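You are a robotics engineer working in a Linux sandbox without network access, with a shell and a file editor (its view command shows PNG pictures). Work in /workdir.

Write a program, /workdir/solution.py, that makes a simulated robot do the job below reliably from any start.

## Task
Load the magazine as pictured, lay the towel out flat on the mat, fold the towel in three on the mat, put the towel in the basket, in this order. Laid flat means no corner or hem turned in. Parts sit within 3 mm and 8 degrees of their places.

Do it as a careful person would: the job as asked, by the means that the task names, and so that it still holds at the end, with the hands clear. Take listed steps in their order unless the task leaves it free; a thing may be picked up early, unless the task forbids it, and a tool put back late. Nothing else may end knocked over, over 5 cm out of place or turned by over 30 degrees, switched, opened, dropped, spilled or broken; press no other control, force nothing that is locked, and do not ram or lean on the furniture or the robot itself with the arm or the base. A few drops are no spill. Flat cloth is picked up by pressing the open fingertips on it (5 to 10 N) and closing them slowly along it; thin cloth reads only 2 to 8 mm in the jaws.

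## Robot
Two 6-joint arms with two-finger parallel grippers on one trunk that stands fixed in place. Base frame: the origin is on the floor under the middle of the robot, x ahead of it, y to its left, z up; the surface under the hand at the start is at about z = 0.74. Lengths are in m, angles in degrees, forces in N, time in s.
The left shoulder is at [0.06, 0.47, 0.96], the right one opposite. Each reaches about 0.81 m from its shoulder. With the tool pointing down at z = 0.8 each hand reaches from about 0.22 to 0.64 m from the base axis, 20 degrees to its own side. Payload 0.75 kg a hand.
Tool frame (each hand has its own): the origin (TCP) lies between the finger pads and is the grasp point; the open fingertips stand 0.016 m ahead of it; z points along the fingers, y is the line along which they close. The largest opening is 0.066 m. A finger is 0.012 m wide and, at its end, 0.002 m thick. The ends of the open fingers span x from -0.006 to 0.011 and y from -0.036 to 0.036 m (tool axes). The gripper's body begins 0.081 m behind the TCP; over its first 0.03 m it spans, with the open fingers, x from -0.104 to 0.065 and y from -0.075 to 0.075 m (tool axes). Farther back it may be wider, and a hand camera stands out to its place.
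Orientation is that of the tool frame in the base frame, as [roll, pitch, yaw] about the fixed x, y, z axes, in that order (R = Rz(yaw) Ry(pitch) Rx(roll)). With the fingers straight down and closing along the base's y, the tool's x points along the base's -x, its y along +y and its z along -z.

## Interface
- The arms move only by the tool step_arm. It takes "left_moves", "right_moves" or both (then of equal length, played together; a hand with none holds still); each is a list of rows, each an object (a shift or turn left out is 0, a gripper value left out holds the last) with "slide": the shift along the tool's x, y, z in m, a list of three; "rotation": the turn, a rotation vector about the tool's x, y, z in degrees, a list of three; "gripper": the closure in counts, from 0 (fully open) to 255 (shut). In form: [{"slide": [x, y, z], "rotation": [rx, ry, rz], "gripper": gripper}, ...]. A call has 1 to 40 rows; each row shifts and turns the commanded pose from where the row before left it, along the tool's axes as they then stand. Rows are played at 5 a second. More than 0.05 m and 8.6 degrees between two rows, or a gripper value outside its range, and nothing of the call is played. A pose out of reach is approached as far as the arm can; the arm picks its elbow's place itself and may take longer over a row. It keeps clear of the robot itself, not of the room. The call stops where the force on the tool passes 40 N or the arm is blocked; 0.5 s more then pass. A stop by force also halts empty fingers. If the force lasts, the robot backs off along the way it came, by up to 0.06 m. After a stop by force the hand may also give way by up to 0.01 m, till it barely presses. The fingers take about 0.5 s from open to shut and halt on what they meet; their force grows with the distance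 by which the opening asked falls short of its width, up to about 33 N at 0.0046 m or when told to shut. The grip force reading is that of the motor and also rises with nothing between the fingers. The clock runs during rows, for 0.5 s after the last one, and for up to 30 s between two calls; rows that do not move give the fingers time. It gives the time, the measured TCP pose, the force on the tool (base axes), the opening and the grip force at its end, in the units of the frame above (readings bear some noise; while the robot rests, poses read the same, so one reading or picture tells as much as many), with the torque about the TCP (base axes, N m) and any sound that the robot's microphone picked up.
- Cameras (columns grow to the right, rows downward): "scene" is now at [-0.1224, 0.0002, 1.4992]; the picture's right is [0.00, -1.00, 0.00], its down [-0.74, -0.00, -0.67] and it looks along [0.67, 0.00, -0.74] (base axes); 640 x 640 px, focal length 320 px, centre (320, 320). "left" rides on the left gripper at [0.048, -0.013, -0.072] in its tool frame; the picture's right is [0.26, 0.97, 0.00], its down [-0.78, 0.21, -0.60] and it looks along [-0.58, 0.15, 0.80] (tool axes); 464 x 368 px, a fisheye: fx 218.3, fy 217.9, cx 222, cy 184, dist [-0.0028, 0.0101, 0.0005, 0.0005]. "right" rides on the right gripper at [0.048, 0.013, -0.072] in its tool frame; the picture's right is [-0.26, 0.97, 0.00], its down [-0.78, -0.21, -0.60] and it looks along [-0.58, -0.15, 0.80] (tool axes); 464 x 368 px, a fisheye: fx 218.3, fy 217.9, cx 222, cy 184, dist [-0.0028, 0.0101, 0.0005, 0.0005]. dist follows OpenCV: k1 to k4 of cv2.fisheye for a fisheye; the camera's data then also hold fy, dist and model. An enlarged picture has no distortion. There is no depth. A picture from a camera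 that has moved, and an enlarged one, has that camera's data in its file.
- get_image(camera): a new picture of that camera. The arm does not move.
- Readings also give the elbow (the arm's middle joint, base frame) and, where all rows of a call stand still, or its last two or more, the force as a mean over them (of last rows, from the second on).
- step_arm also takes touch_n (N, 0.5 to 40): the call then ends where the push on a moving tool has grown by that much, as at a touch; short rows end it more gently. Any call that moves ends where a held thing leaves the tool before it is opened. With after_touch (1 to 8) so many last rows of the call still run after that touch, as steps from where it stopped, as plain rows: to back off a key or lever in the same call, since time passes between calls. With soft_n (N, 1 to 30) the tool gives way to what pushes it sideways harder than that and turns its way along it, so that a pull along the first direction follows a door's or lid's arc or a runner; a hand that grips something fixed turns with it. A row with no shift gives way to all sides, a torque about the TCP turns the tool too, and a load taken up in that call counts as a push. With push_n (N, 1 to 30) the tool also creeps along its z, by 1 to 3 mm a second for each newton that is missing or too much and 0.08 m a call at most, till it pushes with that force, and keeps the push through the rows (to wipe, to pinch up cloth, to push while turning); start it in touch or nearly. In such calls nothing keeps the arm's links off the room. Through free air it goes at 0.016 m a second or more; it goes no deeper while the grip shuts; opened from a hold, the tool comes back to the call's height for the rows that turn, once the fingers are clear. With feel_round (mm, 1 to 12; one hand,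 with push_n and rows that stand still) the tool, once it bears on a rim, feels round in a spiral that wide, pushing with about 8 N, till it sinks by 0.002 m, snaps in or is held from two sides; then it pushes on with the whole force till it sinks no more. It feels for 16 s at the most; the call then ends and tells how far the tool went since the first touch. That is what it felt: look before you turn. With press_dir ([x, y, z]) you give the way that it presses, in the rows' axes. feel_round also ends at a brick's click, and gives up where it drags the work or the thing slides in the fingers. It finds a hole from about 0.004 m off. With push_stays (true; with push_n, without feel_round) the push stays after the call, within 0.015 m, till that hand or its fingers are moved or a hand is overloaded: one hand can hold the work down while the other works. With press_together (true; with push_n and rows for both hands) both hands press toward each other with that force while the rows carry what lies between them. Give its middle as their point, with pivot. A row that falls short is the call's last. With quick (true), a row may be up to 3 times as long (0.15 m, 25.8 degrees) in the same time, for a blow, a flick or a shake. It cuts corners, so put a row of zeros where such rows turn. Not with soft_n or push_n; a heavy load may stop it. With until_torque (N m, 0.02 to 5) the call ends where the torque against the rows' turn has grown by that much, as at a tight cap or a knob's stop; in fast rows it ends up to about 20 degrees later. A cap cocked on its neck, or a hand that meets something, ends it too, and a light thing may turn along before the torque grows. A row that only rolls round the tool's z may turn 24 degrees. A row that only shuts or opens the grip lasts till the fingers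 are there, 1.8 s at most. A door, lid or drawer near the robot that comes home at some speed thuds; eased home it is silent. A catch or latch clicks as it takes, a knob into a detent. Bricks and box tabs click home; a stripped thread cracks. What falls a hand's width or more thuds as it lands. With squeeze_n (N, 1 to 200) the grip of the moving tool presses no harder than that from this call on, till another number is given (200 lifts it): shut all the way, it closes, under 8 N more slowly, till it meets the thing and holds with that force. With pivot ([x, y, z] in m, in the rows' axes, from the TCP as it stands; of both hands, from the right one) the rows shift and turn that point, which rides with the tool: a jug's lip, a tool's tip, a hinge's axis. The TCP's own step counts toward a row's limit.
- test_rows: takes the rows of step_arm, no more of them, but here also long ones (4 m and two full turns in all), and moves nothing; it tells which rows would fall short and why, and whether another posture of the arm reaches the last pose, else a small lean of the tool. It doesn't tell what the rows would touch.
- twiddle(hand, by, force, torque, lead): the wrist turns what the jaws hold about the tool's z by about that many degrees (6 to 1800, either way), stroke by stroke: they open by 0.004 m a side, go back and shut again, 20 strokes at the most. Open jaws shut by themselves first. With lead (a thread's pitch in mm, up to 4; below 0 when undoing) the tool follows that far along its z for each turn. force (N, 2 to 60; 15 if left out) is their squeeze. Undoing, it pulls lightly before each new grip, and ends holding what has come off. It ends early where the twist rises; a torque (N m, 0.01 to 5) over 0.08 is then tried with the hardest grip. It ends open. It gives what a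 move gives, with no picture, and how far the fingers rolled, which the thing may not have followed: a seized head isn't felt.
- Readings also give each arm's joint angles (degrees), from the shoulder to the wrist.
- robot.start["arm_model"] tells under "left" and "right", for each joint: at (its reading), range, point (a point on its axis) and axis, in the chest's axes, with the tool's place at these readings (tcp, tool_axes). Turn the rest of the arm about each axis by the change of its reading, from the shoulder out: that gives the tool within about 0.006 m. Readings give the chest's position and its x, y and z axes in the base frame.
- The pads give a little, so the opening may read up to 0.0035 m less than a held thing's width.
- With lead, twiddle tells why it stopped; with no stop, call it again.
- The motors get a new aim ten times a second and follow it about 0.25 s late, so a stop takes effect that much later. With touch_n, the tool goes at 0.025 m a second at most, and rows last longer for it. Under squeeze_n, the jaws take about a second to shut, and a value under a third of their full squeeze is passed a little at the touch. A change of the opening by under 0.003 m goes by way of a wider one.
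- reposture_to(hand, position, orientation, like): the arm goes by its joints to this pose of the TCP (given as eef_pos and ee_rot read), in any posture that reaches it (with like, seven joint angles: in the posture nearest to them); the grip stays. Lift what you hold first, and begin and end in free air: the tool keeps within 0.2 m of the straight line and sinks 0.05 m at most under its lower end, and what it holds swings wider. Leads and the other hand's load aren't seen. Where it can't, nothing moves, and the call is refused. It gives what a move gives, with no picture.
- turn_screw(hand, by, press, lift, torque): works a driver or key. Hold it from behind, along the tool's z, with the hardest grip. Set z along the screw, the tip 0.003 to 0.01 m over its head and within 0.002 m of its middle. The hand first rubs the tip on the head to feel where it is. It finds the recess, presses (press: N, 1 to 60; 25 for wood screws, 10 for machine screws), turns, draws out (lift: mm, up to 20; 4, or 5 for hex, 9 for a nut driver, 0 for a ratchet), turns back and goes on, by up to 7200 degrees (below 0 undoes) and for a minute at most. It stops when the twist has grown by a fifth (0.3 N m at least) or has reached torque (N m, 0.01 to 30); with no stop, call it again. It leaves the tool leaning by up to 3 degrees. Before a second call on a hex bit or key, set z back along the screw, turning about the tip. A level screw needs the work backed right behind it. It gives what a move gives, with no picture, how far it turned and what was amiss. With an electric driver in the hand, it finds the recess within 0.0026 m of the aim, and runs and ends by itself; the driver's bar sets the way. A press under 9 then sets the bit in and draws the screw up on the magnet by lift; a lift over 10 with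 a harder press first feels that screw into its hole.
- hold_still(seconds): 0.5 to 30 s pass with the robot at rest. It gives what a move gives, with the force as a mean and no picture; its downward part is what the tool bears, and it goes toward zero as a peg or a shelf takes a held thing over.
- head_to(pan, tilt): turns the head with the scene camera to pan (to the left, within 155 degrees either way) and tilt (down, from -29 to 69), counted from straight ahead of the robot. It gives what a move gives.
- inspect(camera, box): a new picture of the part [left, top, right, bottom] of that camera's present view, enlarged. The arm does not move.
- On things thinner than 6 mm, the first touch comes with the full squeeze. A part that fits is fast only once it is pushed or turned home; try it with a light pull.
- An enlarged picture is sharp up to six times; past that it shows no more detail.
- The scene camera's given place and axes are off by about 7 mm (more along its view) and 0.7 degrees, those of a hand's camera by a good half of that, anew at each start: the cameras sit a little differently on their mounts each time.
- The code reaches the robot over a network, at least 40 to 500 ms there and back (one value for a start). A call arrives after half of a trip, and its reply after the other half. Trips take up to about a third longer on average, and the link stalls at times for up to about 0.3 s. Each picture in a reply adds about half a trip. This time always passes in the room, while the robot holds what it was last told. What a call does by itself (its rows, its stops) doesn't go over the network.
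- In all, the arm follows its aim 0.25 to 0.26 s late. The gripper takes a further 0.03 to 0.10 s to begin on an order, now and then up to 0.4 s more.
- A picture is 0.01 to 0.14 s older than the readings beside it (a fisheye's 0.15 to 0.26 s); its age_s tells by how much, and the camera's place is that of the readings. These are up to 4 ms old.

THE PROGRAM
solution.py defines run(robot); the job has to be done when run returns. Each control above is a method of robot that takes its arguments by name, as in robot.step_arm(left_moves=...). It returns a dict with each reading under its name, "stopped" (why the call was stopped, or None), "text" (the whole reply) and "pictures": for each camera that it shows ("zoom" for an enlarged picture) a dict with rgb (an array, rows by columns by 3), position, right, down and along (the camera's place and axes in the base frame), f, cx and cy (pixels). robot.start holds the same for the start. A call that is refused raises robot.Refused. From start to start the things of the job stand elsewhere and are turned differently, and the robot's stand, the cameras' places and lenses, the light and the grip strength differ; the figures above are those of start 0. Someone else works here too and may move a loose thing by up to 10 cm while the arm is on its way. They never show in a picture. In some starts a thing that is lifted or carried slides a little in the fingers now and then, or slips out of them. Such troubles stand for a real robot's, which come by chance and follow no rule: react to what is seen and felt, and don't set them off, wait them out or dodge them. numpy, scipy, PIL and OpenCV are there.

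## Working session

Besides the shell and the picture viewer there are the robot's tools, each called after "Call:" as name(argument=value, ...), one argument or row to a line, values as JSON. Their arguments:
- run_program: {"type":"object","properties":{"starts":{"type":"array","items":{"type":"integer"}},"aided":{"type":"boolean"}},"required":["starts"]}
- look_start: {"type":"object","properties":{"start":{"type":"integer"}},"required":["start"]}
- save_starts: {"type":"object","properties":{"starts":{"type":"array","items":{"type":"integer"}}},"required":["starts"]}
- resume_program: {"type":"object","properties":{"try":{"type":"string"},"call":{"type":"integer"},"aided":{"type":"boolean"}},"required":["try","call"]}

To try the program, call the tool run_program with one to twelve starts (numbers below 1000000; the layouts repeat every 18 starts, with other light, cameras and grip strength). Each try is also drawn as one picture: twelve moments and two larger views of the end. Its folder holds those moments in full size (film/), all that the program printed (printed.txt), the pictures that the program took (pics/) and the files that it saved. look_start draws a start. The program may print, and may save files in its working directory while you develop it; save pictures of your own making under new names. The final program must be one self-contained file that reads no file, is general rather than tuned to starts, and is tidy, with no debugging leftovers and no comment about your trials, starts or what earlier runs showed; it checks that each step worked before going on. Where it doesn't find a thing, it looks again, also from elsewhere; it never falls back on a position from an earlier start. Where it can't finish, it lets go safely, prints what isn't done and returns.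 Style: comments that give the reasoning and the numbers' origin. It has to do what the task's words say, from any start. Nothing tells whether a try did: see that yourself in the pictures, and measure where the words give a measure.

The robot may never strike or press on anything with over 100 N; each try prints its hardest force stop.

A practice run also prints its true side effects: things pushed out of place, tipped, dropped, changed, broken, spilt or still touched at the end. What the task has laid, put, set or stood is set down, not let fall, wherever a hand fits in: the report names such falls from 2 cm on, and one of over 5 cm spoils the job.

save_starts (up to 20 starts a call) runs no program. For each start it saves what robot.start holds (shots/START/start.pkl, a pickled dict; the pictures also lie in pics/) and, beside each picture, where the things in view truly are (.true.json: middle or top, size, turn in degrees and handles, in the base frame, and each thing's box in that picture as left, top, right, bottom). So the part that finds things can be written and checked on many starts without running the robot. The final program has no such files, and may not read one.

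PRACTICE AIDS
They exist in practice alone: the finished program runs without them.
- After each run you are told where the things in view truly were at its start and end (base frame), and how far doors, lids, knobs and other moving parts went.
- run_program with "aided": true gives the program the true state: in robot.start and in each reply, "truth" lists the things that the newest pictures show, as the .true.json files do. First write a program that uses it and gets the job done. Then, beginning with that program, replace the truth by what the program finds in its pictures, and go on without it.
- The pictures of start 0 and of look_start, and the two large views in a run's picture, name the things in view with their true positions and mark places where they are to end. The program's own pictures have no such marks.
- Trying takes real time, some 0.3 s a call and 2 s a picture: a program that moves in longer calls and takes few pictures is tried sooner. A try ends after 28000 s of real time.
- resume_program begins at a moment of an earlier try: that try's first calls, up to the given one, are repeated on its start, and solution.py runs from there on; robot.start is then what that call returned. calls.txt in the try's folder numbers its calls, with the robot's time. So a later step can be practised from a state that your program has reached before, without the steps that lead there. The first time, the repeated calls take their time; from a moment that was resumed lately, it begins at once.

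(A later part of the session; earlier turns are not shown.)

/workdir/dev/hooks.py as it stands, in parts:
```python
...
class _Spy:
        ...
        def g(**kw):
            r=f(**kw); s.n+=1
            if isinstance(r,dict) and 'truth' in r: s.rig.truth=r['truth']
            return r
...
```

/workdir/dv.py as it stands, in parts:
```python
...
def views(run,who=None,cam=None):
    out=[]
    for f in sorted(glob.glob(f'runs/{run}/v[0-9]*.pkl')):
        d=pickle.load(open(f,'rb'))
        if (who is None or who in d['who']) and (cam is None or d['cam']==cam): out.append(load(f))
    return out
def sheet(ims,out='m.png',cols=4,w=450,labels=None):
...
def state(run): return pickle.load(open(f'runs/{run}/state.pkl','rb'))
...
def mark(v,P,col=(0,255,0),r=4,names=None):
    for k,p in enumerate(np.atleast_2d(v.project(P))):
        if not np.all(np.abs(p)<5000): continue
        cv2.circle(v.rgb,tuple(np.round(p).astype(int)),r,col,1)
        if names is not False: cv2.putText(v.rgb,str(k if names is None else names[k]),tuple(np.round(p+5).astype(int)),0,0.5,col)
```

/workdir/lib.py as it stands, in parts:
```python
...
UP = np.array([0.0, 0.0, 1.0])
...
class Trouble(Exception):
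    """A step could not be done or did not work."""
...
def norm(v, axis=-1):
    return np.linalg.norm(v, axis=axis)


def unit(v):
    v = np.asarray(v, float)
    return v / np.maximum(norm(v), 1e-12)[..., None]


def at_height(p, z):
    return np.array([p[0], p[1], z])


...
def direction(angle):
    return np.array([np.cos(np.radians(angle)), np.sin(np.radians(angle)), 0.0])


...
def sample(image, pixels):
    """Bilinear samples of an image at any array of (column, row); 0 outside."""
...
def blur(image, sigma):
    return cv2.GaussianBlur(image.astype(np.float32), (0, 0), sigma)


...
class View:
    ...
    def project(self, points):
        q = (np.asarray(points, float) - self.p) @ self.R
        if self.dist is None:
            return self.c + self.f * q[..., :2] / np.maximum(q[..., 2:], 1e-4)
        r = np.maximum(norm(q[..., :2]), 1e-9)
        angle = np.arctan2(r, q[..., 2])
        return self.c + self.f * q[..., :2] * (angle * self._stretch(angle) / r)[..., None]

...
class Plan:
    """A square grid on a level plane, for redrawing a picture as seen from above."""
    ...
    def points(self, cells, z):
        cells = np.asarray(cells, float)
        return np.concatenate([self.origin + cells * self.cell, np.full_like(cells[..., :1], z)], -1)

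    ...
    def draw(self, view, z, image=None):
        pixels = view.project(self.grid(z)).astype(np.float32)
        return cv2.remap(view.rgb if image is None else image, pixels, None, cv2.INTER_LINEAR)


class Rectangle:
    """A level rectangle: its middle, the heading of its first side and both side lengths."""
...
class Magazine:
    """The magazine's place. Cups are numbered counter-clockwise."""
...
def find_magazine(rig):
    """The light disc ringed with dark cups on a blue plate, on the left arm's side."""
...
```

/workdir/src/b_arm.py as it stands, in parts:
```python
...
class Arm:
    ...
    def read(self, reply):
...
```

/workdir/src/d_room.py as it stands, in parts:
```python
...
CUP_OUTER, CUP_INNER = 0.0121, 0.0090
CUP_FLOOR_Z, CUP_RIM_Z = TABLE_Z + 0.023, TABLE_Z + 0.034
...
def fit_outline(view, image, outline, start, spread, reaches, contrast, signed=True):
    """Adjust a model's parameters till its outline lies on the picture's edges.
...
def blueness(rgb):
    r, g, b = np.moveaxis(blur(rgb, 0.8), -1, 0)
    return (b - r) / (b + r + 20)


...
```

```bash
cd /workdir && cat src/d_room.py t6.py dv.py dev/hooks.py build.sh
```

```text
# ----------------------------------------------------------------------------
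# The things that stand on the table, and keeping the hands clear of them
# ----------------------------------------------------------------------------

# The magazine's measures, triangulated from the head's and a hand's pictures.
CUP_COUNT = 10
CUP_RING = 0.047                # from the pin to a cup's middle
CUP_OUTER, CUP_INNER = 0.0121, 0.0090
CUP_FLOOR_Z, CUP_RIM_Z = TABLE_Z + 0.023, TABLE_Z + 0.034
POST_Z, PIN_Z = TABLE_Z + 0.049, TABLE_Z + 0.074
PLATE_SIDE, PLATE_Z = 0.137, TABLE_Z + 0.010
# The instruction card leans back, and the basket is a shallow tray (measured likewise).
CARD_WIDTH, CARD_HEIGHT, CARD_LEAN = 0.42, 0.27, np.radians(25)
BASKET_SIZE, BASKET_RIM_Z = (0.35, 0.16), TABLE_Z + 0.04


def box_points(xs, ys, zs, step=0.014):
    axes = [np.linspace(a, b, int(np.ceil((b - a) / step)) + 1) for a, b in (xs, ys, zs)]
    points = np.stack(np.meshgrid(*axes), -1).reshape(-1, 3)
    return points[np.any((points == points.min(0)) | (points == points.max(0)), axis=1)]


# The hand's body in the tool's axes, from the finger ends, as its side views show it:
# the jaws' rail, the camera, the housing opposite it, and the wrist.
HAND_BODY = np.vstack([box_points((-0.028, 0.024), (-0.077, 0.077), (-0.122, -0.088)),
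                       box_points((0.035, 0.061), (-0.022, 0.022), (-0.110, -0.087)),
                       box_points((-0.118, -0.060), (-0.025, 0.025), (-0.155, -0.109)),
                       box_points((-0.042, 0.030), (-0.030, 0.030), (-0.240, -0.120), 0.03)])


def finger_points(opening):
    """Points on both wedge-shaped fingers, in the tool's axes from the finger ends."""
    return np.array([[x, sign * (opening / 2 + y), -d] for d in np.arange(0, 0.09, 0.005) for sign in (-1, 1)
                     for x in np.linspace(-0.006 - 0.37 * min(d, 0.07), 0.006 + 0.2 * min(d, 0.07), 4)
                     for y in (0.11 * d, 0.002 + 0.42 * min(d, 0.06))])


def edge_search(view, image, points, normals, reach, signed):
    """Look across a model's outline, up to `reach` pixels, for the strongest edge.

    `normals` point out of the outline. A signed edge must get lighter that way.
    Returns the edge pixels, the normals in the picture and the edges' contrast.
    """
    pixels = view.project(points)
    tangent = unit(view.project(points + 1e-4 * np.cross(normals, points - view.p)) - pixels)
    across = tangent[:, ::-1] * [-1, 1]
    across *= np.sign(np.sum(across * (view.project(points + 1e-4 * normals) - pixels), 1))[:, None]
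    steps = np.arange(-reach - 1, reach + 1.01, 0.5)
    profile = sample(image, pixels[:, None] + steps[:, None] * across[:, None])
    slope = profile[:, 4:] - profile[:, :-4]
    slope = slope if signed else norm(slope)
    weight = np.maximum(slope - 0.7 * slope.max(1, keepdims=True), 0) ** 2
    offset = weight @ steps[2:-2] / (weight.sum(1) + 1e-9)
    return pixels + offset[:, None] * across, across, slope.max(1) * view.inside(pixels, reach + 2)


def fit_outline(view, image, outline, start, spread, reaches, contrast, signed=True):
    """Adjust a model's parameters till its outline lies on the picture's edges.

    `outline(x)` gives points and outward normals, `spread` how far each parameter is trusted,
    `reaches` the shrinking search widths in m. Returns x and the share of the outline found.
    """
    x = start = np.array(start, float)
    scale = view.f[0] / norm(outline(x)[0].mean(0) - view.p)        # pixels per m
    for reach in reaches:
        reach = max(reach * scale, 2.0)
        edges, across, strength = edge_search(view, image, *outline(x), reach, signed)
        seen = strength > contrast

        def misses(x):
            return np.sum((view.project(outline(x)[0]) - edges) * across, 1)[seen]

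        x = least_squares(lambda x: np.r_[robust(misses(x) / (0.25 * reach)), (x - start) / spread],
                          x, x_scale=spread, method="lm").x
    return x, np.sum(np.abs(misses(x)) < max(0.0004 * scale, 0.8)) / len(seen)


def blueness(rgb):
    r, g, b = np.moveaxis(blur(rgb, 0.8), -1, 0)
    return (b - r) / (b + r + 20)


class Magazine:
    """The magazine's place. Cups are numbered counter-clockwise."""

    def __init__(self, x, y, yaw):
        self.centre, self.yaw = np.array([x, y, CUP_FLOOR_Z]), yaw
        self.cups = self.centre + CUP_RING * np.array([direction(yaw + 36 * k + 18) for k in range(CUP_COUNT)])


def fit_magazine(view, guess, reaches=(0.004, 0.003, 0.002, 0.001, 0.001)):
    """The magazine that lays the dark cups' edges on the light disc, and the share of edges found."""
    round_ = np.array([direction(a) for a in range(0, 360, 15)])
    offsets, normals, cups = [], [], []
    for k, cup in enumerate(guess.cups):
        facing = round_ @ unit(at_height(view.p - cup, 0))
        # Against the disc one sees the rim's far side and the foot's near side; inside a cup
        # the floor is bounded by the rim's near side and the foot's far side.
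        for radius, z, outward, near in ((CUP_OUTER, CUP_RIM_Z - 0.001, 1, -1), (CUP_OUTER, CUP_FLOOR_Z + 0.001, 1, 1),
                                         (CUP_INNER - 0.0004, CUP_RIM_Z - 0.001, -1, 1), (CUP_INNER, CUP_FLOOR_Z - 0.001, -1, -1)):
            part = round_[facing * near > 0.6]
            offsets.append(radius * part + (z - CUP_FLOOR_Z) * UP)
            normals.append(outward * part)
            cups += [k] * len(part)
    offsets, normals = np.vstack(offsets), np.vstack(normals)
    x, share = fit_outline(view, blur(view.rgb[..., 0], 0.8), lambda x: (Magazine(*x).cups[cups] + offsets, normals),
                           [*guess.centre[:2], guess.yaw], [0.01, 0.01, 10], reaches, 10)
    return Magazine(*x), share


def find_magazine(rig):
    """The light disc ringed with dark cups on a blue plate, on the left arm's side."""
    plan = Plan([0.55, 0.3], 0.4, 0.003)
    top = plan.draw(rig.scene, CUP_FLOOR_Z)
    light, blue = np.log(blur(top[..., 0], 0.8) + 10), blueness(top)
    radius = norm(np.dstack(np.meshgrid(*[np.arange(-25, 26) * plan.cell] * 2)))

    def mean(image, inner, outer):
        ring = ((radius >= inner) & (radius < outer)).astype(np.float32)
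        return cv2.filter2D(image, -1, ring / ring.sum())

    score = np.minimum(mean(light, 0.012, 0.03) - mean(light, 0.038, 0.075), 4 * mean(blue, 0.038, 0.075))
    for _ in range(3):
        cell = cv2.minMaxLoc(score)[3]
        centre = plan.points(cell, CUP_FLOOR_Z)
        view = rig.look_over(centre, 0.09)
        # Try places and turns around the find, and refine the one whose rims are darkest.
        red = blur(view.rgb[..., 0], 1.5)
        rims = np.array([direction(a) * 0.0105 + (CUP_RIM_Z - CUP_FLOOR_Z) * UP for a in range(0, 360, 30)])
        steps = np.arange(-0.015, 0.0151, 0.003)

        def contrast(m):
            return (sample(red, view.project(m.centre + 0.65 * (m.cups - m.centre))).mean()
                    - sample(red, view.project(m.cups[:, None] + rims)).mean())

        guesses = [Magazine(centre[0] + a, centre[1] + b, yaw) for a in steps for b in steps for yaw in range(-18, 18, 6)]
        fits = [fit_magazine(view, guess) for guess in sorted(guesses, key=contrast)[-3:]]
        magazine, share = max(fits, key=lambda fit: fit[1])
        if share > 0.45:
            magazine.blue = sample(blueness(view.rgb), view.project(magazine.cups[:, None] + rims)).mean(1)
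            magazine.blue = magazine.blue > np.median(magazine.blue)
            return magazine
        cv2.circle(score, cell, 25, -9, -1)
    raise Trouble("the magazine was not found")


def best_placing(image, plan, pattern, yaws):
    """Where, and at which turn, a pattern of weights over (along, across) fits a plan best."""
    reach = int(0.24 / plan.cell)
    offsets = np.dstack(np.meshgrid(*[np.arange(-reach, reach + 1) * plan.cell] * 2))
    best = (-np.inf,)
    for yaw in yaws:
        weights = pattern(offsets @ direction(yaw)[:2], offsets @ direction(yaw + 90)[:2]).astype(np.float32)
        _, value, _, cell = cv2.minMaxLoc(cv2.filter2D(image, -1, weights / np.abs(weights).sum()))
        best = max(best, (value, yaw, cell))
    return best[0], plan.points(best[2], TABLE_Z), best[1]


def find_card(view, mat):
    """The card's foot: a long straight step from the table to white paper, beyond the mat's middle."""
    plan = Plan([mat.centre[0] + 0.25, mat.centre[1] + 0.15], 0.45, 0.003)
    light = np.log(blur(plan.draw(view, TABLE_Z).min(2), 0.7) + 10)
    light[plan.grid(0)[..., 0] < mat.centre[0] + 0.08] = np.median(light)
    _, centre, yaw = best_placing(light, plan, lambda u, v: np.sign(u) * (np.abs(u) < 0.009) * (np.abs(v) < CARD_WIDTH / 2),
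                                  np.arange(-30, 30.1, 1.5))
    return Rectangle(centre, yaw, [0, CARD_WIDTH])


def find_basket(view):
    """The blue tray on the right arm's side, as the rectangle of its rim, or None."""
    plan = Plan([0.6, -0.42], 0.42, 0.004)
    blue = blueness(view.rgb)
    length, width = BASKET_SIZE

    def tray(u, v):
        outside = np.maximum(np.abs(u) - length / 2, np.abs(v) - width / 2)
        return 1.0 * (outside < 0) - 1.5 * (outside > 0.015) * (outside < 0.05)

    value, centre, yaw = best_placing(plan.draw(view, BASKET_RIM_Z - 0.02, blue), plan, tray, range(-180, 0, 4))
    if value < 0.04:
        return None
    rough = Rectangle(centre, yaw, BASKET_SIZE)
    everywhere = np.dstack(np.meshgrid(*map(np.arange, view.rgb.shape[1::-1])))
    near = rough.outside(view.on_plane(everywhere, BASKET_RIM_Z - 0.02)) < 0.035
    inside, around = np.median(blue[near]), np.percentile(blue[near], 10)
    mask = cv2.morphologyEx((near & (blue > (inside + around) / 2)).astype(np.uint8), cv2.MORPH_CLOSE, disc(3))
    seen = outlines(mask)[0]
    # The box and the blue patch must reach equally far in every direction of the picture.
    ways = np.array([direction(a)[:2] for a in range(0, 360, 5)]).T

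    def misses(x):
        corners = Rectangle([x[0], x[1], TABLE_Z], x[2], BASKET_SIZE).corners()
        box = view.project(np.vstack([corners, corners + (BASKET_RIM_Z - TABLE_Z) * UP]))
        return robust(((box @ ways).max(0) - (seen @ ways).max(0)) / 2)

    x = least_squares(misses, [*centre[:2], yaw], x_scale=[0.01, 0.01, 2]).x
    return Rectangle([x[0], x[1], TABLE_Z], x[2], BASKET_SIZE)


class Room:
    """What stands on the table."""

    def __init__(self, rig, mat):
        self.mat = mat
        self.card = find_card(rig.scene, mat)
        self.magazine = find_magazine(rig)
        self.basket = find_basket(rig.scene)
        self.posts = []             # loose round things as (middle, radius, height of the top)

    def gap(self, points, skip=None):
        """The least distance of any of the points from a thing, below 0 inside one.
        A loose thing that stands at `skip` is left out."""
        z, centre = points[:, 2], self.magazine.centre
        behind, along = self.card.local(points).T
        gaps = [np.max([(z - TABLE_Z) * np.sin(CARD_LEAN) - behind * np.cos(CARD_LEAN),
                        np.abs(along) - CARD_WIDTH / 2, z - TABLE_Z - CARD_HEIGHT], axis=0),
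                np.maximum(Rectangle(centre, self.magazine.yaw, [PLATE_SIDE] * 2).outside(points), z - PLATE_Z)]
        if self.basket is not None:
            gaps.append(np.maximum(np.abs(self.basket.outside(points) + 0.003) - 0.003, z - BASKET_RIM_Z))
        posts = [post for post in self.posts if skip is None or norm((post[0] - skip)[:2]) > 0.01]
        for middle, radius, top in posts + [(centre, 0.062, CUP_FLOOR_Z), (centre, 0.011, POST_Z), (centre, 0.005, PIN_Z)]:
            gaps.append(np.maximum(norm((points - middle)[:, :2]) - radius, z - top))
        return np.min(gaps)

    def clearance(self, p, R, opening, skip=None):
        """How far a hand at this pose stays from everything. The body, whose place is
        known less well than the fingers', counts as 4 mm larger."""
        body = p + HAND_BODY @ R.T
        return min(self.gap(p + finger_points(opening) @ R.T, skip),
                   self.gap(body) - 0.004, body[:, 2].min() - MAT_Z - 0.004)
from dv import *
import time
class FR:
    def look_over(s,c,h):
        s.c=c; return s.z
ims=[]
for run in ('009_start0','009_start5','009_start12','009_start2','009_start4','009_start8'):
    V=views(run); v=V[2]; st=state(run); mat=Rectangle(st['mat'][0],st['mat'][1],[.36,.36]); r=FR(); r.scene=v
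    r.z=[x for x in V if x.who[-4:-1]==['main','look_over','look_at']][1]
    t=time.time(); room=Room(r,mat); tb=[t for t in start_truth(int(run[9:])) if t['name']=='basket'][0]
    print(run,'coarse',(r.c-mat.centre)[:2],'mag',(room.magazine.centre-mat.centre)[:2],round(room.magazine.yaw,1),room.magazine.blue*1,fit_magazine(r.z,room.magazine)[1].round(2),'basket err',(room.basket.centre-shift_of(run)-tb['top'])[:2],round(room.basket.yaw,1),tb.get('turn_deg',tb.get('turn')),round(time.time()-t,1))
    c=room.card; foot=c.corners()[:2]; top=foot+CARD_HEIGHT*(UP+np.tan(CARD_LEAN)*c.axes[0])
    v.rgb=v.rgb.copy(); mark(v,np.vstack([foot,top]),r=2,names=False); mark(v,room.basket.corners()+[0,0,0.04],r=2,names=False); ims.append(v.rgb[110:330,150:560])
sheet(ims,cols=3,w=640)
from lib import *
import pickle,glob
np.set_printoptions(precision=4,suppress=True,linewidth=170)
def load(f):
    d=pickle.load(open(f,'rb')); v=View.__new__(View); v.__dict__.update(d); v.rgb=cv2.imdecode(d['rgb'],1)[...,::-1].copy(); v.file=f; return v
def views(run,who=None,cam=None):
    out=[]
    for f in sorted(glob.glob(f'runs/{run}/v[0-9]*.pkl')):
        d=pickle.load(open(f,'rb'))
        if (who is None or who in d['who']) and (cam is None or d['cam']==cam): out.append(load(f))
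    return out
def sheet(ims,out='m.png',cols=4,w=450,labels=None):
    T=[]
    for k,i in enumerate(ims):
        lab=labels[k] if labels else ''
        if isinstance(i,View): lab=lab or i.file[5:-4].replace('start','s')+' %.0fs'%i.t; i=i.rgb
        if i.ndim==2: i=np.dstack([np.clip(i*(255 if i.max()<=1 else 1),0,255).astype(np.uint8)]*3)
        i=cv2.resize(i,(w,int(i.shape[0]*w/i.shape[1])),interpolation=cv2.INTER_AREA if w<i.shape[1] else cv2.INTER_CUBIC); i=np.ascontiguousarray(i)
        cv2.putText(i,lab,(3,13),0,0.45,(255,255,0),1,cv2.LINE_AA); T.append(i)
    h=max(i.shape[0] for i in T); W=np.zeros((h*((len(T)+cols-1)//cols),w*cols,3),np.uint8)
    for k,i in enumerate(T): W[k//cols*h:k//cols*h+i.shape[0],k%cols*w:k%cols*w+w]=i
    cv2.imwrite(out,W[...,::-1])
import json
def start_truth(s):
    T=json.load(open(glob.glob(f'shots/{s%18}/pics/*scene*.true.json')[0]))
    return T['things'] if isinstance(T,dict) else T
def state(run): return pickle.load(open(f'runs/{run}/state.pkl','rb'))
def shift_of(run):
    s=int(run.split('start')[1]); return state(run)['mat'][0]-[t for t in start_truth(s) if t['name']=='mat'][0]['top']
def mark(v,P,col=(0,255,0),r=4,names=None):
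    for k,p in enumerate(np.atleast_2d(v.project(P))):
        if not np.all(np.abs(p)<5000): continue
        cv2.circle(v.rgb,tuple(np.round(p).astype(int)),r,col,1)
        if names is not False: cv2.putText(v.rgb,str(k if names is None else names[k]),tuple(np.round(p+5).astype(int)),0,0.5,col)

# ---- development hooks (not part of the final program) ----
import pickle, time, base64, zlib
np.set_printoptions(precision=4,suppress=True,linewidth=170)
_N=[0]; LAGS=[]
def _wrap():
    c0=Rig._correct
    def corr(self,view,arm):
        v=c0(self,view,arm); _N[0]+=1
        d={k:x for k,x in v.__dict__.items()}; d['rgb']=cv2.imencode('.png',v.rgb[...,::-1])[1]
        d['cam']=arm.name if arm else 'scene'; d['poses']={a.name:a.pose() for a in self.arms}; d['open']={a.name:a.opening for a in self.arms}
        import traceback; d['who']=[f.name for f in traceback.extract_stack()[-7:-1]]
        d['t']=self.reply['time_s']; d['truth']=getattr(self,'truth',None); v.n=_N[0]
        pickle.dump(d,open('v%03d.pkl'%_N[0],'wb')); return v
    Rig._correct=corr
    t0=Rig.take
    def take(self,r):
        if 'truth' in r: self.truth=r['truth']
        odd={k:x for k,x in r.items() if not k.startswith(('left_','right_','chest','head','time','left joints','right joints','text','truth','pictures')) and x}
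        odd={k:x for k,x in odd.items() if not k.startswith('stopped ')}
        if odd: print('  [%.0f]'%r['time_s'],str(odd)[:110])
        return t0(self,r)
    Rig.take=take
    p0=Rig.play
    def play(self,tracks,openings,rest,**o):
        g={a:a.goal for a in tracks}
        out=p0(self,tracks,openings,rest,**o)
        if out is None:
            for a in tracks:
                last=tracks[a][-1]-(tracks[a][-2] if len(tracks[a])>1 else g[a])
                LAGS.append((a.name,a.goal.copy(),a.drift.copy(),a.lag(a.goal,a.drift)+a.trim+a.goal-a.offsets-a.joints,last,rest,a.goal-g[a]))
        return out
    Rig.play=play
_wrap()
def dump_state(rig,mat):
    pickle.dump(dict(head=rig.head_fix,mat=(mat.centre,mat.yaw),arms={a.name:(a.offsets,a.shift,a.mount) for a in rig.arms}),open('state.pkl','wb'))
def show(rig,arm,tag=''):
    p,R=arm.pose(); q,Q=arm.aim()
    print('  [%.0f]'%rig.reply['time_s'],tag,arm.name,p.round(4),'err',((p-q)*1e3).round(1),np.degrees(turn_vector(R@Q.T)).round(1),'F',arm.force,'w',arm.opening)
def truth(rig,name):
    return [t for t in rig.truth if t['name']==name]
def run(robot):
    t0=time.time()
    try: main(robot)
    finally:
        pickle.dump(LAGS,open('lags.pkl','wb')); print('wall',round(time.time()-t0))
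def towel_truth(rig):
    t=truth(rig,'towel'); return (np.array(t[0]['own_corners'])+rig.tshift,t[0]['lies_open']) if t else (None,None)
def begin(robot):
    rig=Rig(robot); mat=calibrate(rig); dump_state(rig,mat)
    if 'truth' in robot.start: rig.tshift=mat.centre-[x for x in robot.start['truth'] if x['name']=='mat'][0]['top']
    return rig,mat
_c0=Rig.look; _e0=Rig.enlarge
class _Spy:
    def __init__(s,robot,rig): s.r=robot; s.rig=rig; s.n=0
    def __getattr__(s,k):
        f=getattr(s.r,k)
        if not callable(f) or k=='Refused': return f
        def g(**kw):
            r=f(**kw); s.n+=1
            if isinstance(r,dict) and 'truth' in r: s.rig.truth=r['truth']
            return r
        return g
_i0=Rig.__init__
def _init(self,robot): _i0(self,robot); self.robot=_Spy(robot,self)
Rig.__init__=_init
def resume(robot,run):
    """state of an earlier run is embedded by build.sh as STATE"""
    st,model,tm=pickle.loads(zlib.decompress(base64.b64decode(STATE)))
    class R0:
        Refused=robot.Refused
        def __getattr__(s,k): return getattr(robot,k)
    r=R0(); r.start=dict(robot.hold_still(seconds=0.5)); r.start['arm_model']=model
    rig=Rig(r); rig.head_fix=st['head']; mat=Rectangle(st['mat'][0],st['mat'][1],[0.36,0.36]); rig.tshift=mat.centre-tm
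    for a in rig.arms:
        a.offsets,a.shift,a.mount=st['arms'][a.name]; a.goal=a.joints+a.offsets; rig.anchor(a)
    dump_state(rig,mat); rig.look()
    return rig,mat
#!/bin/bash
# usage: build.sh experiment.py   (dev build)
cd /workdir; cat src/[a-y]_*.py > lib.py; cat lib.py dev/hooks.py "$@" > solution.py; python3 -c "import ast;ast.parse(open('solution.py').read())"
```

```bash
cd /workdir && cat src/c_calibration.py dev/e10.py && cat > t6b.py <<'E'
from dv import *
run='009_start0'
V=views(run); 
for v in V: print(v.file[-8:],v.cam,v.who[-4:],round(v.t),v.rgb.shape)
E
python3 t6b.py
```

```text
# ----------------------------------------------------------------------------
# Calibration on the mat
# ----------------------------------------------------------------------------

def mat_region(view, seeds):
    """Pixels of the mat's colour that hang together with the seed points, or None."""
    image = blur(view.rgb, 0.8)
    pixels = view.project(seeds)
    pixels = pixels[view.inside(pixels, 2)]
    r, g, b = sample(image, pixels).T
    greenish = (g > 1.03 * r) & (g > 0.88 * b) & (g > 60)
    if greenish.sum() < 5:
        return None
    # Colours are compared with the seeds' in logarithms, which cancels light and colour cast.
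    ratio = np.log(image + 4) - np.log(np.median(sample(image, pixels[greenish]), axis=0) + 4)
    light = ratio.mean(2)
    alike = (np.abs(light) < 0.25) & (norm(ratio - light[..., None]) < 0.06)
    count, labels = cv2.connectedComponents(cv2.morphologyEx(alike.astype(np.uint8), cv2.MORPH_OPEN, disc(1)))
    hits = np.bincount(labels[tuple(np.round(pixels).astype(int).T[::-1])], minlength=count)
    hits[0] = 0
    return np.isin(labels, np.flatnonzero(hits >= max(3, 0.1 * hits.max()))) if hits.max() >= 3 else None


def mat_edge_bearings(view, mat):
    """Rays to the places where the mat borders on the table, to a fraction of a pixel."""
    steps = np.linspace(-0.13, 0.13, 9)
    region = mat_region(view, mat.point([[a, b] for a in steps for b in steps]))
    if region is None:
        return np.zeros((0, 3))
    pixels = np.vstack(outlines(region)).astype(float)
    soft = blur(region, 2)
    outward = -unit(sample(np.dstack([cv2.Sobel(soft, -1, 1, 0), cv2.Sobel(soft, -1, 0, 1)]), pixels))
    along = np.arange(-4, 6.01, 0.25)
    profile = sample(blur(view.rgb, 0.8), pixels[:, None] + along[:, None] * outward[:, None])
    inner, outer = profile[:, :5].mean(1), profile[:, -5:].mean(1)
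    # The table is a darker grey; black fingers or the red towel only hide the edge.
    table = (outer[:, 1] > 0.3 * inner[:, 1]) & (outer[:, 1] < 0.85 * inner[:, 1]) & (outer[:, 0] < 1.25 * outer[:, 1])
    slope = profile[:, :-2, 1] - profile[:, 2:, 1]
    weight = np.maximum(slope - 0.5 * slope.max(1, keepdims=True), 0) ** 2
    offset = weight @ along[1:-1] / (weight.sum(1) + 1e-9)
    return view.bearings((pixels + offset[:, None] * outward)[table][::3])


def off_the_sides(bearings, p, R, mat):
    """Angle of each ray from each of the mat's four sides, for a camera at p, R."""
    corners = mat.corners() - p
    return bearings @ R.T @ unit(np.cross(corners, np.roll(corners, -1, 0))).T


def fit_camera_to_mat(view, mat):
    """The camera pose that lays the seen edges on the mat's sides: (p, R, rays, their sides)."""
    bearings = mat_edge_bearings(view, mat)
    if len(bearings) < 40:
        return None

    def misses(x):
        return off_the_sides(bearings, view.p + x[:3], turn(x[3:]) @ view.R, mat) * view.f[0]

    x, every = np.zeros(6), np.arange(len(bearings))
    for tolerance in (20, 10, 5, 2, 1, 0.5):            # pixels
        sides = np.abs(misses(x)).argmin(1)
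        x = least_squares(lambda x: np.r_[0.5 * robust(misses(x)[every, sides] / tolerance), x[:3] / 0.02, x[3:] / 0.07],
                          x, method="lm").x
    good = np.abs(misses(x)[every, sides]) < 0.8
    if good.mean() < 0.6 or np.sum(np.bincount(sides[good], minlength=4) >= 8) < 3:
        return None
    return view.p + x[:3], turn(x[3:]) @ view.R, bearings[good], sides[good]


def find_mat(view):
    """The mat in a picture of the head's camera, as a rectangle, or None."""
    plan = Plan([0.55, 0.0], 0.55, 0.005)
    top = blur(plan.draw(view, MAT_Z), 1) + 4
    r, g, b = np.moveaxis(top, 2, 0)
    # The mat is the largest patch that is both greener and lighter than the table, and plain.
    green = np.clip(np.log(g * g / (r * b)), -0.3, 0.3) + 0.3 * np.log(np.minimum(g, 150))
    rough = np.minimum(np.abs(cv2.Laplacian(np.log(g), -1)), 0.1)
    side = int(0.3 / plan.cell)
    score = cv2.blur(green - 5 * rough, (side, side), borderType=cv2.BORDER_CONSTANT)
    centre = plan.points(cv2.minMaxLoc(score)[3], MAT_Z)
    steps = np.linspace(-0.1, 0.1, 7)
    region = mat_region(view, centre + [[a, b, 0] for a in steps for b in steps])
    if region is None:
        return None
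    middle, size, yaw = cv2.minAreaRect(view.on_plane(outlines(region)[0], MAT_Z)[:, :2].astype(np.float32))
    if np.abs(np.array(size) - MAT_SIDE).max() > 0.04:
        return None
    return Rectangle(at_height(middle, MAT_Z), wrap(yaw, 90), [MAT_SIDE, MAT_SIDE])


def calibrate_head(rig):
    """Find the mat and correct the head's camera so that it shows a level square of the
    right size. From here on the mat defines the coordinates."""
    for pan, tilt in ((0, 52), (-8, 46), (8, 58)):
        rig.take(rig.robot.head_to(pan=pan, tilt=tilt))
        mat = find_mat(rig.look())
        if mat is None:
            continue
        view = rig.look_over(mat.centre, 0.22)
        fit = fit_camera_to_mat(view, mat)
        if fit is not None:
            rig.head_fix = fit[0] - view.p, fit[1] @ view.R.T
            rig.look()
            return mat
    raise Trouble("the mat was not found")


def finger_end_bearings(view, arm):
    """Rays to the short near edge of each finger's end, seen dark against the mat, with the
    edges' places in the tool's axes. The end is 12 mm wide and 2 mm thick (robot's data)."""
    green = blur(view.rgb[..., 1], 0.7)
    threshold = (np.percentile(green, 80) + np.percentile(green, 10)) / 2
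    fine = cv2.resize(green, None, fx=4, fy=4, interpolation=cv2.INTER_CUBIC)
    pixels = (np.vstack(outlines(fine < threshold)) + 0.5) / 4 - 0.5
    tcp, R = arm.tcp
    eye, rays = R.T @ (view.raw[0] - tcp), view.bearings(pixels) @ (R.T @ view.raw[1]).T
    points = eye + rays * ((FINGER_END[2] - eye[2]) / rays[:, 2])[:, None]
    found = []
    for sign in (-1, 1):
        edge = FINGER_END + [0.0058, sign * (arm.opening / 2 + 0.001), 0]
        near = np.flatnonzero((np.abs(points[:, 1] - edge[1]) < 0.011) & (np.abs(points[:, 0] - edge[0]) < 0.016))
        if len(near) == 0:
            return []
        top = near[points[near, 0] > points[near, 0].max() - 0.0004]
        if np.ptp(points[top, 1]) > 0.004:
            return []
        middle = [points[top, 0].mean(), (points[top, 1].min() + points[top, 1].max()) / 2, FINGER_END[2]]
        found.append((unit(view.raw[1].T @ R @ (middle - eye)), view.raw[1].T @ (tcp + R @ edge - view.raw[0])))
    return found


def calibrate_arm(rig, arm, mat):
    """Fit the joints' offsets and the camera's mount to views of the mat and of the fingers."""
    s = arm.side
    sightings, fingers = [], []

    def sight():
        view = rig.look(arm)
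        fit = fit_camera_to_mat(view, mat)
        if fit is not None:
            sightings.append((view.raw, fit[2], fit[3]))

    def misses(x):
        errors = x[:6], x[6:9], x[9:]
        parts = [off_the_sides(rays, *arm.place_camera(*raw, errors), mat)[np.arange(len(rays)), sides] * 218
                 for raw, rays, sides in sightings]
        return parts, [(unit(turn(x[12:]).T @ (edge - x[9:12])) - ray) * 218 for ray, edge in fingers]

    def solve():
        # The priors are the sizes of the errors that the robot's data give.
        spread = np.r_[np.radians([2, 1.5, 1.5, 4, 4, 4]), 0.008, 0.008, 0.002, [0.005] * 3, [0.008] * 3]
        x = np.r_[arm.offsets, arm.shift, arm.mount]
        for tolerance in (5, 0.5):
            def residuals(x):
                edges, ends = misses(x)
                return np.concatenate([0.5 * robust(e / tolerance) for e in edges] + [e / 0.1 for e in ends] + [x / spread])
            x = least_squares(residuals, x, method="lm").x
        arm.goal = arm.goal + x[:6] - arm.offsets
        arm.offsets, arm.shift, arm.mount = x[:6], x[6:9], x[9:]
        return np.median(np.abs(np.concatenate(misses(x)[0])))

    # Stations over the robot's half of the mat, clear of the card behind it. They spread over
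    # reach, height and the turn of the wrist: x and y from the mat's middle, z, yaw, lean, roll.
    stations = [(-0.14, 0.08, 0.87, -10, 0, 0), (-0.08, 0.06, 0.80, -30, 0, 0), (-0.10, 0.05, 0.97, 20, 5, 12),
                (-0.08, 0.24, 0.98, -75, -5, -10), (-0.03, 0.22, 0.90, -85, 0, 0), (-0.19, 0.12, 0.90, -15, 15, -12),
                (-0.12, 0.14, 1.02, -50, -12, 10), (-0.08, 0.12, 0.89, -110, 0, 0), (-0.14, 0.2, 1.05, -30, 5, 0),
                (-0.12, 0.1, 0.94, 40, 0, 0)]
    for x, y, z, yaw, lean, roll in stations:
        p = at_height(mat.centre + [x, s * y, 0], z)
        R = arm.leaned_out(p, pointing(s * yaw, lean) @ turn([np.radians(s * roll), 0, 0]))
        if R is None:
            continue
        rig.go(arm, p, R, swing=True, speed=0.25, opening=0.05, rest=2)
        if z > 0.85:
            sight()
        else:
            # Low over the mat, both finger ends stand out against it.
            for opening in (0.06, 0.025):
                rig.grip([arm], opening, rest=3)
                fingers += finger_end_bearings(rig.enlarge([110, 60, 334, 284], arm), arm)
        if len(sightings) >= 7:
            break
    if len(sightings) < 4 or len(fingers) < 2 or solve() > 0.6:
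        raise Trouble("the %s arm could not be calibrated" % arm.name)


def park(rig, *arms, **options):
    """Raise arms to the side, where they hide nothing of the table from the head."""
    rig.move({arm: [([0.22, arm.side * 0.57, 1.08], pointing(0))] for arm in arms}, swing=True, speed=0.25, **options)


def calibrate(rig):
    for arm in rig.arms:
        rig.anchor(arm)
    park(rig, *rig.arms)
    mat = calibrate_head(rig)
    for arm in rig.arms:
        calibrate_arm(rig, arm, mat)
        park(rig, arm)
    return mat
def inward_of(v,c,r=0.04):
    im=v.rgb.astype(float); red=(im[...,0]>1.5*im[...,1])&(im[...,0]>40)
    pl=Plan(c,r,0.001); m=pl.draw(v,TABLE_Z,red.astype(np.uint8))>0; G=pl.grid(TABLE_Z); m&=norm(G-at_height(c,TABLE_Z))<r
    return unit(at_height(G[m].mean(0)-c,0))
def pinch(rig,arm,p,R,opening=0.04):
    rig.go(arm,p+[0,0,0.07],R,swing=True,opening=opening)
    rig.go(arm,p+[0,0,0.012],speed=0.1); rig.go(arm,p,speed=0.03); rig.pinch([arm])
    rig.go(arm,p+[0,0,0.05],speed=0.06); show(rig,arm,'up')
def tt(rig,ref=0):
    c,o=towel_truth(rig); print(rig.robot.n,None if c is None else ((c-ref)*1000).round().astype(int).tolist(),o)
def main(robot):
    rig,mat=begin(robot); L,Rr=rig.arms
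    rig.look(); C,_=towel_truth(rig)
    v=rig.look_over(C.mean(0),0.17); inward=inward_of(v,C[3]); yaw=20+wrap(heading(inward)-20,180)
    p=at_height(C[3]+0.033*inward,TABLE_Z+0.004)
    pinch(rig,Rr,p,pointing(yaw))
    rig.go(Rr,at_height(p,0.95),speed=0.12)
    H=np.array([0.38,-0.10,1.21])
    for yaw in (10,95,50):
        rig.go(Rr,H,pointing(yaw,65),speed=0.15,swing=True,rest=8); rig.look_at([H+[0,0.2,0.03],H-[0,0.2,0.47]]); tt(rig,H)
    for q,yaw in (((0.30,0.12,0.98),-70),((0.46,0.12,0.98),-100)):
        q=np.array(q)
        if L.reaches(q,pointing(yaw,60)): rig.go(L,q,pointing(yaw,60),swing=True,rest=2,opening=0.066); rig.look(L)
    park(rig,L)
    a=np.array([mat.centre[0]-0.06,mat.centre[1]+0.05,1.17]); b=np.array([mat.centre[0]-0.06,mat.centre[1]-0.32,0.78])
    Ra=Rr.leaned_out(a,pointing(50,50),40)
    rig.go(Rr,a,Ra,swing=True,rest=3)
    rig.go(Rr,(a+b)/2-[0,0.03,0],pointing(50,35),speed=0.12); rig.go(Rr,b,pointing(50,0),speed=0.12); rig.look_over(mat.centre-[0.05,0.12,0],0.27); tt(rig)
    rig.go(Rr,at_height(b,0.755)); rig.grip([Rr],0.04); rig.go(Rr,at_height(b,0.9)); park(rig,Rr); rig.look_over(mat.centre-[0.05,0.12,0],0.27); tt(rig)
v001.pkl scene ['main', 'calibrate', 'calibrate_head', 'look'] 8 (640, 640, 3)
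v002.pkl scene ['calibrate_head', 'look_over', 'look_at', 'enlarge'] 8 (640, 640, 3)
v003.pkl scene ['main', 'calibrate', 'calibrate_head', 'look'] 8 (640, 640, 3)
v004.pkl left ['calibrate', 'calibrate_arm', 'sight', 'look'] 16 (368, 464, 3)
v005.pkl left ['main', 'calibrate', 'calibrate_arm', 'enlarge'] 20 (464, 464, 3)
v006.pkl left ['main', 'calibrate', 'calibrate_arm', 'enlarge'] 23 (464, 464, 3)
v007.pkl left ['calibrate', 'calibrate_arm', 'sight', 'look'] 27 (368, 464, 3)
v008.pkl left ['calibrate', 'calibrate_arm', 'sight', 'look'] 32 (368, 464, 3)
v009.pkl left ['calibrate', 'calibrate_arm', 'sight', 'look'] 35 (368, 464, 3)
v010.pkl left ['calibrate', 'calibrate_arm', 'sight', 'look'] 40 (368, 464, 3)
v011.pkl left ['calibrate', 'calibrate_arm', 'sight', 'look'] 44 (368, 464, 3)
v012.pkl left ['calibrate', 'calibrate_arm', 'sight', 'look'] 48 (368, 464, 3)
v013.pkl right ['calibrate', 'calibrate_arm', 'sight', 'look'] 59 (368, 464, 3)
v014.pkl right ['main', 'calibrate', 'calibrate_arm', 'enlarge'] 65 (464, 464, 3)
v015.pkl right ['main', 'calibrate', 'calibrate_arm', 'enlarge'] 68 (464, 464, 3)
v016.pkl right ['calibrate', 'calibrate_arm', 'sight', 'look'] 71 (368, 464, 3)
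v017.pkl right ['calibrate', 'calibrate_arm', 'sight', 'look'] 77 (368, 464, 3)
v018.pkl right ['calibrate', 'calibrate_arm', 'sight', 'look'] 79 (368, 464, 3)
v019.pkl right ['calibrate', 'calibrate_arm', 'sight', 'look'] 85 (368, 464, 3)
v020.pkl right ['calibrate', 'calibrate_arm', 'sight', 'look'] 89 (368, 464, 3)
v021.pkl right ['calibrate', 'calibrate_arm', 'sight', 'look'] 93 (368, 464, 3)
v022.pkl scene ['main', 'look_over', 'look_at', 'enlarge'] 100 (640, 640, 3)
v023.pkl scene ['main', 'look_over', 'look_at', 'enlarge'] 100 (640, 640, 3)
v024.pkl left ['<module>', 'run', 'main', 'look'] 107 (368, 464, 3)
v025.pkl left ['<module>', 'run', 'main', 'enlarge'] 107 (464, 464, 3)
v026.pkl left ['<module>', 'run', 'main', 'look'] 114 (368, 464, 3)
v027.pkl left ['<module>', 'run', 'main', 'enlarge'] 114 (464, 464, 3)
v028.pkl left ['<module>', 'run', 'main', 'look'] 121 (368, 464, 3)
v029.pkl left ['<module>', 'run', 'main', 'enlarge'] 121 (464, 464, 3)
v030.pkl left ['<module>', 'run', 'main', 'look'] 128 (368, 464, 3)
v031.pkl left ['<module>', 'run', 'main', 'enlarge'] 128 (464, 464, 3)
v032.pkl scene ['<module>', 'run', 'main', 'look'] 135 (640, 640, 3)
v033.pkl scene ['main', 'look_over', 'look_at', 'enlarge'] 135 (640, 640, 3)
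v034.pkl right ['<module>', 'run', 'main', 'look'] 140 (368, 464, 3)
v035.pkl right ['<module>', 'run', 'main', 'enlarge'] 140 (464, 464, 3)
v036.pkl right ['<module>', 'run', 'main', 'look'] 144 (368, 464, 3)
v037.pkl right ['<module>', 'run', 'main', 'enlarge'] 144 (464, 464, 3)
v038.pkl right ['<module>', 'run', 'main', 'look'] 149 (368, 464, 3)
v039.pkl right ['<module>', 'run', 'main', 'enlarge'] 149 (464, 464, 3)
```

```bash
cd /workdir && cat > t6b.py <<'E'
from dv import *
import lib
run='009_start0'
V=views(run); v=V[2]; st=state(run); mat=Rectangle(st['mat'][0],st['mat'][1],[.36,.36])
class FR:
    def look_over(s,c,h):
        print('coarse',c-mat.centre); return s.z
r=FR(); r.scene=v; r.z=V[22]
f0=lib.fit_magazine
def f(view,g,**k):
    m,s=f0(view,g,**k); print((g.centre-mat.centre)[:2],g.yaw,'->',(m.centre-mat.centre)[:2],m.yaw,s); return m,s
lib.fit_magazine=f
try: lib.find_magazine(r)
except Exception as e: print(e)
m,s=f0(r.z,Magazine(*(mat.centre[:2]+[0.069,0.288]),0)); print(s)
z=r.z; mark(z,m.cups+[0,0,0.011]); sheet([z,V[21]],cols=2,w=640)
E
python3 t6b.py
```

```text
coarse [0.0715 0.2909 0.019 ]
[0.0745 0.2909] -12 -> [0.0792 0.2894] -12.84279472878791 0.1527777777777778
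[0.0745 0.2909] -18 -> [0.0738 0.2912] -17.872254362812946 0.11971830985915492
[0.0745 0.2879] -18 -> [0.0747 0.2873] -15.933252651089063 0.125
coarse [-0.3695  0.7229  0.019 ]
[-0.3545  0.7379] 0 -> [-0.3545  0.7379] 0.0 0.0
[-0.3545  0.7379] 6 -> [-0.3545  0.7379] 6.0 0.0
[-0.3545  0.7379] 12 -> [-0.3545  0.7379] 12.0 0.0
coarse [-0.2825  0.6239  0.019 ]
[-0.2675  0.6389] 0 -> [-0.2675  0.6389] 0.0 0.0
[-0.2675  0.6389] 6 -> [-0.2675  0.6389] 6.0 0.0
[-0.2675  0.6389] 12 -> [-0.2675  0.6389] 12.0 0.0
the magazine was not found
0.4270833333333333
```

View /workdir/m.png

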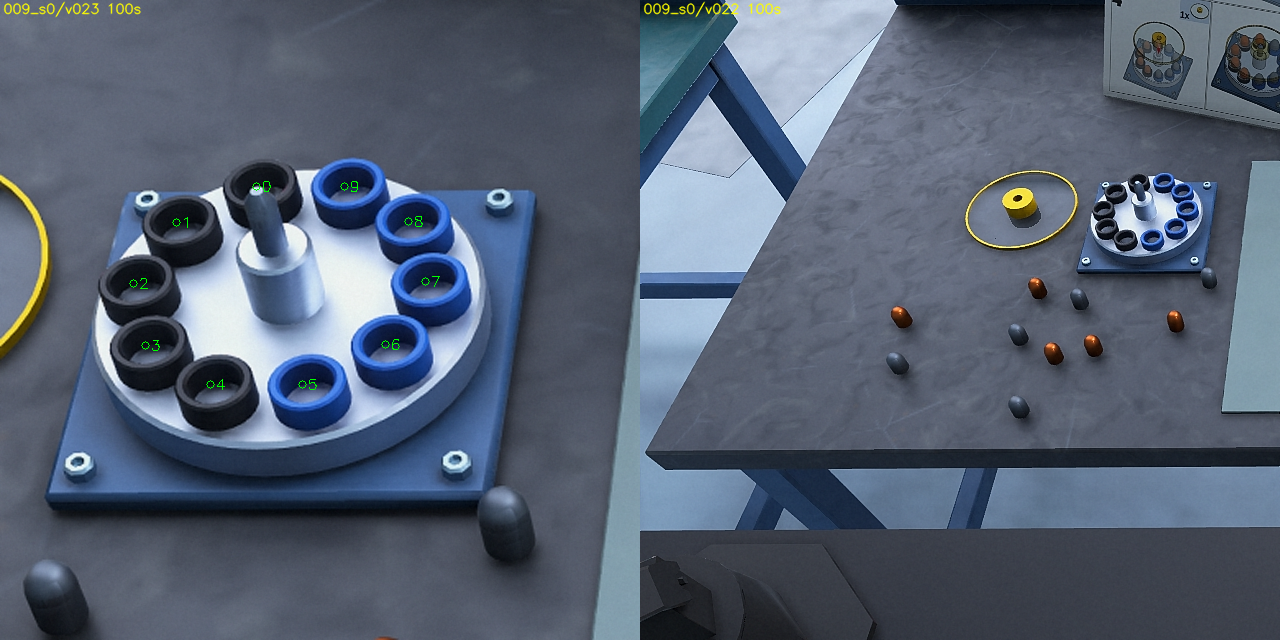

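```bash
cd /workdir && python3 - <<'E'
s=open('src/d_room.py').read()
a=s.index('def fit_magazine'); b=s.index('def best_placing')
s=s[:a]+'''def cup_edges(view, magazine):
    """The dark cups' edges against the light disc: the cup of each edge point, the point's
    offset from that cup's floor, and its normal towards the light side."""
    round_ = np.array([direction(a) for a in range(0, 360, 15)])
    cups, offsets, normals = [], [], []
    for k, cup in enumerate(magazine.cups):
        facing = round_ @ unit(at_height(view.p - cup, 0))
        # Against the disc one sees the rim's far side and the foot's near side; inside a cup
        # the floor is bounded by the rim's near side and the foot's far side.
        for radius, z, outward, near in ((CUP_OUTER, CUP_RIM_Z - 0.001, 1, -1), (CUP_OUTER, CUP_FLOOR_Z + 0.001, 1, 1),
                                         (CUP_INNER - 0.0004, CUP_RIM_Z - 0.001, -1, 1), (CUP_INNER, CUP_FLOOR_Z - 0.001, -1, -1)):
            part = round_[facing * near > 0.6]
            offsets.append(radius * part + (z - CUP_FLOOR_Z) * UP)
            normals.append(outward * part)
            cups += [k] * len(part)
    return np.array(cups), np.vstack(offsets), np.vstack(normals)


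def fit_magazine(view, guess, reaches=(0.003, 0.002, 0.001, 0.001)):
    """The magazine that lays the cups' edges on the picture's, and the share of edges found."""
    cups, offsets, normals = cup_edges(view, guess)
    x, share = fit_outline(view, blur(view.rgb[..., 0], 0.8), lambda x: (Magazine(*x).cups[cups] + offsets, normals),
                           [*guess.centre[:2], guess.yaw], [0.01, 0.01, 10], reaches, 10)
    return Magazine(*x), share


def find_magazine(rig):
    """The light disc ringed with dark cups on a blue plate, on the left arm's side."""
    plan = Plan([0.55, 0.3], 0.4, 0.003)
    top = plan.draw(rig.scene, CUP_FLOOR_Z)
    light, blue = np.log(blur(top[..., 0], 0.8) + 10), blueness(top)
    radius = norm(np.dstack(np.meshgrid(*[np.arange(-25, 26) * plan.cell] * 2)))

    def mean(image, inner, outer):
        ring = ((radius >= inner) & (radius < outer)).astype(np.float32)
        return cv2.filter2D(image, -1, ring / ring.sum())

    score = np.minimum(mean(light, 0.012, 0.03) - mean(light, 0.038, 0.075), 4 * mean(blue, 0.038, 0.075))
    steps = np.arange(-0.016, 0.0161, 0.002)
    shifts = np.array([[a, b, 0] for a in steps for b in steps])
    for _ in range(3):
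        cell = cv2.minMaxLoc(score)[3]
        centre = plan.points(cell, CUP_FLOOR_Z)
        view = rig.look_over(centre, 0.09)
        # Try places and turns around the find, and refine the one with the most contrast at its edges.
        red, best = blur(view.rgb[..., 0], 2), (-np.inf,)
        for yaw in range(-18, 18, 3):
            guess = Magazine(*centre[:2], yaw)
            cups, offsets, normals = cup_edges(view, guess)
            edges = guess.cups[cups] + offsets + shifts[:, None]
            contrast = (sample(red, view.project(edges + 0.0015 * normals))
                        - sample(red, view.project(edges - 0.0015 * normals))).mean(1)
            best = max(best, (contrast.max(), *(centre + shifts[contrast.argmax()])[:2], yaw))
        magazine, share = fit_magazine(view, Magazine(*best[1:]))
        if share > 0.28:
            rims = np.array([direction(a) * 0.0105 + (CUP_RIM_Z - CUP_FLOOR_Z) * UP for a in range(0, 360, 30)])
            tint = sample(blueness(view.rgb), view.project(magazine.cups[:, None] + rims)).mean(1)
            magazine.blue = tint > np.median(tint)
            return magazine
        cv2.circle(score, cell, 25, -9, -1)
    raise Trouble("the magazine was not found")


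'''+s[b:]
open('src/d_room.py','w').write(s)
E
./build.sh; python3 t6.py
```

```text
009_start0 coarse [0.0715 0.2909] mag [0.0687 0.289 ] -0.0 [0 0 0 0 0 1 1 1 1 1] 0.43 basket err [ 0.0025 -0.0012] -93.1 None 0.7
009_start5 coarse [0.0637 0.2862] mag [0.0711 0.2882] -0.1 [0 0 0 0 0 1 1 1 1 1] 0.58 basket err [ 0.0018 -0.0026] -84.8 None 0.8Traceback (most recent call last):
  File "/workdir/t6.py", line 10, in <module>
    t=time.time(); room=Room(r,mat); tb=[t for t in start_truth(int(run[9:])) if t['name']=='basket'][0]
                        ~~~~^^^^^^^
  File "/workdir/lib.py", line 950, in __init__
    self.magazine = find_magazine(rig)
                    ~~~~~~~~~~~~~^^^^^
  File "/workdir/lib.py", line 888, in find_magazine
    raise Trouble("the magazine was not found")
lib.Trouble: the magazine was not found
```

```bash
cd /workdir && sed -i "s/run='009_start0'/import sys; run=sys.argv[1]/; s/r.z=V\[22\]/r.z=[x for x in V if x.who[-4:-1]==['main','look_over','look_at']][1]/; s/sheet(\[z,V\[21\]\]/sheet([z,v]/" t6b.py && python3 t6b.py 009_start12
```

```text
coarse [0.1035 0.778  0.019 ]
[0.0875 0.762 ] 15 -> [0.0875 0.762 ] 15.0 0.0
coarse [-0.3555  0.778   0.019 ]
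[-0.3715  0.762 ] 15 -> [-0.3715  0.762 ] 15.0 0.0
coarse [-0.2895  0.46    0.019 ]
[-0.3055  0.444 ] 15 -> [-0.3055  0.444 ] 15.0 0.0
the magazine was not found
0.3964285714285714
```

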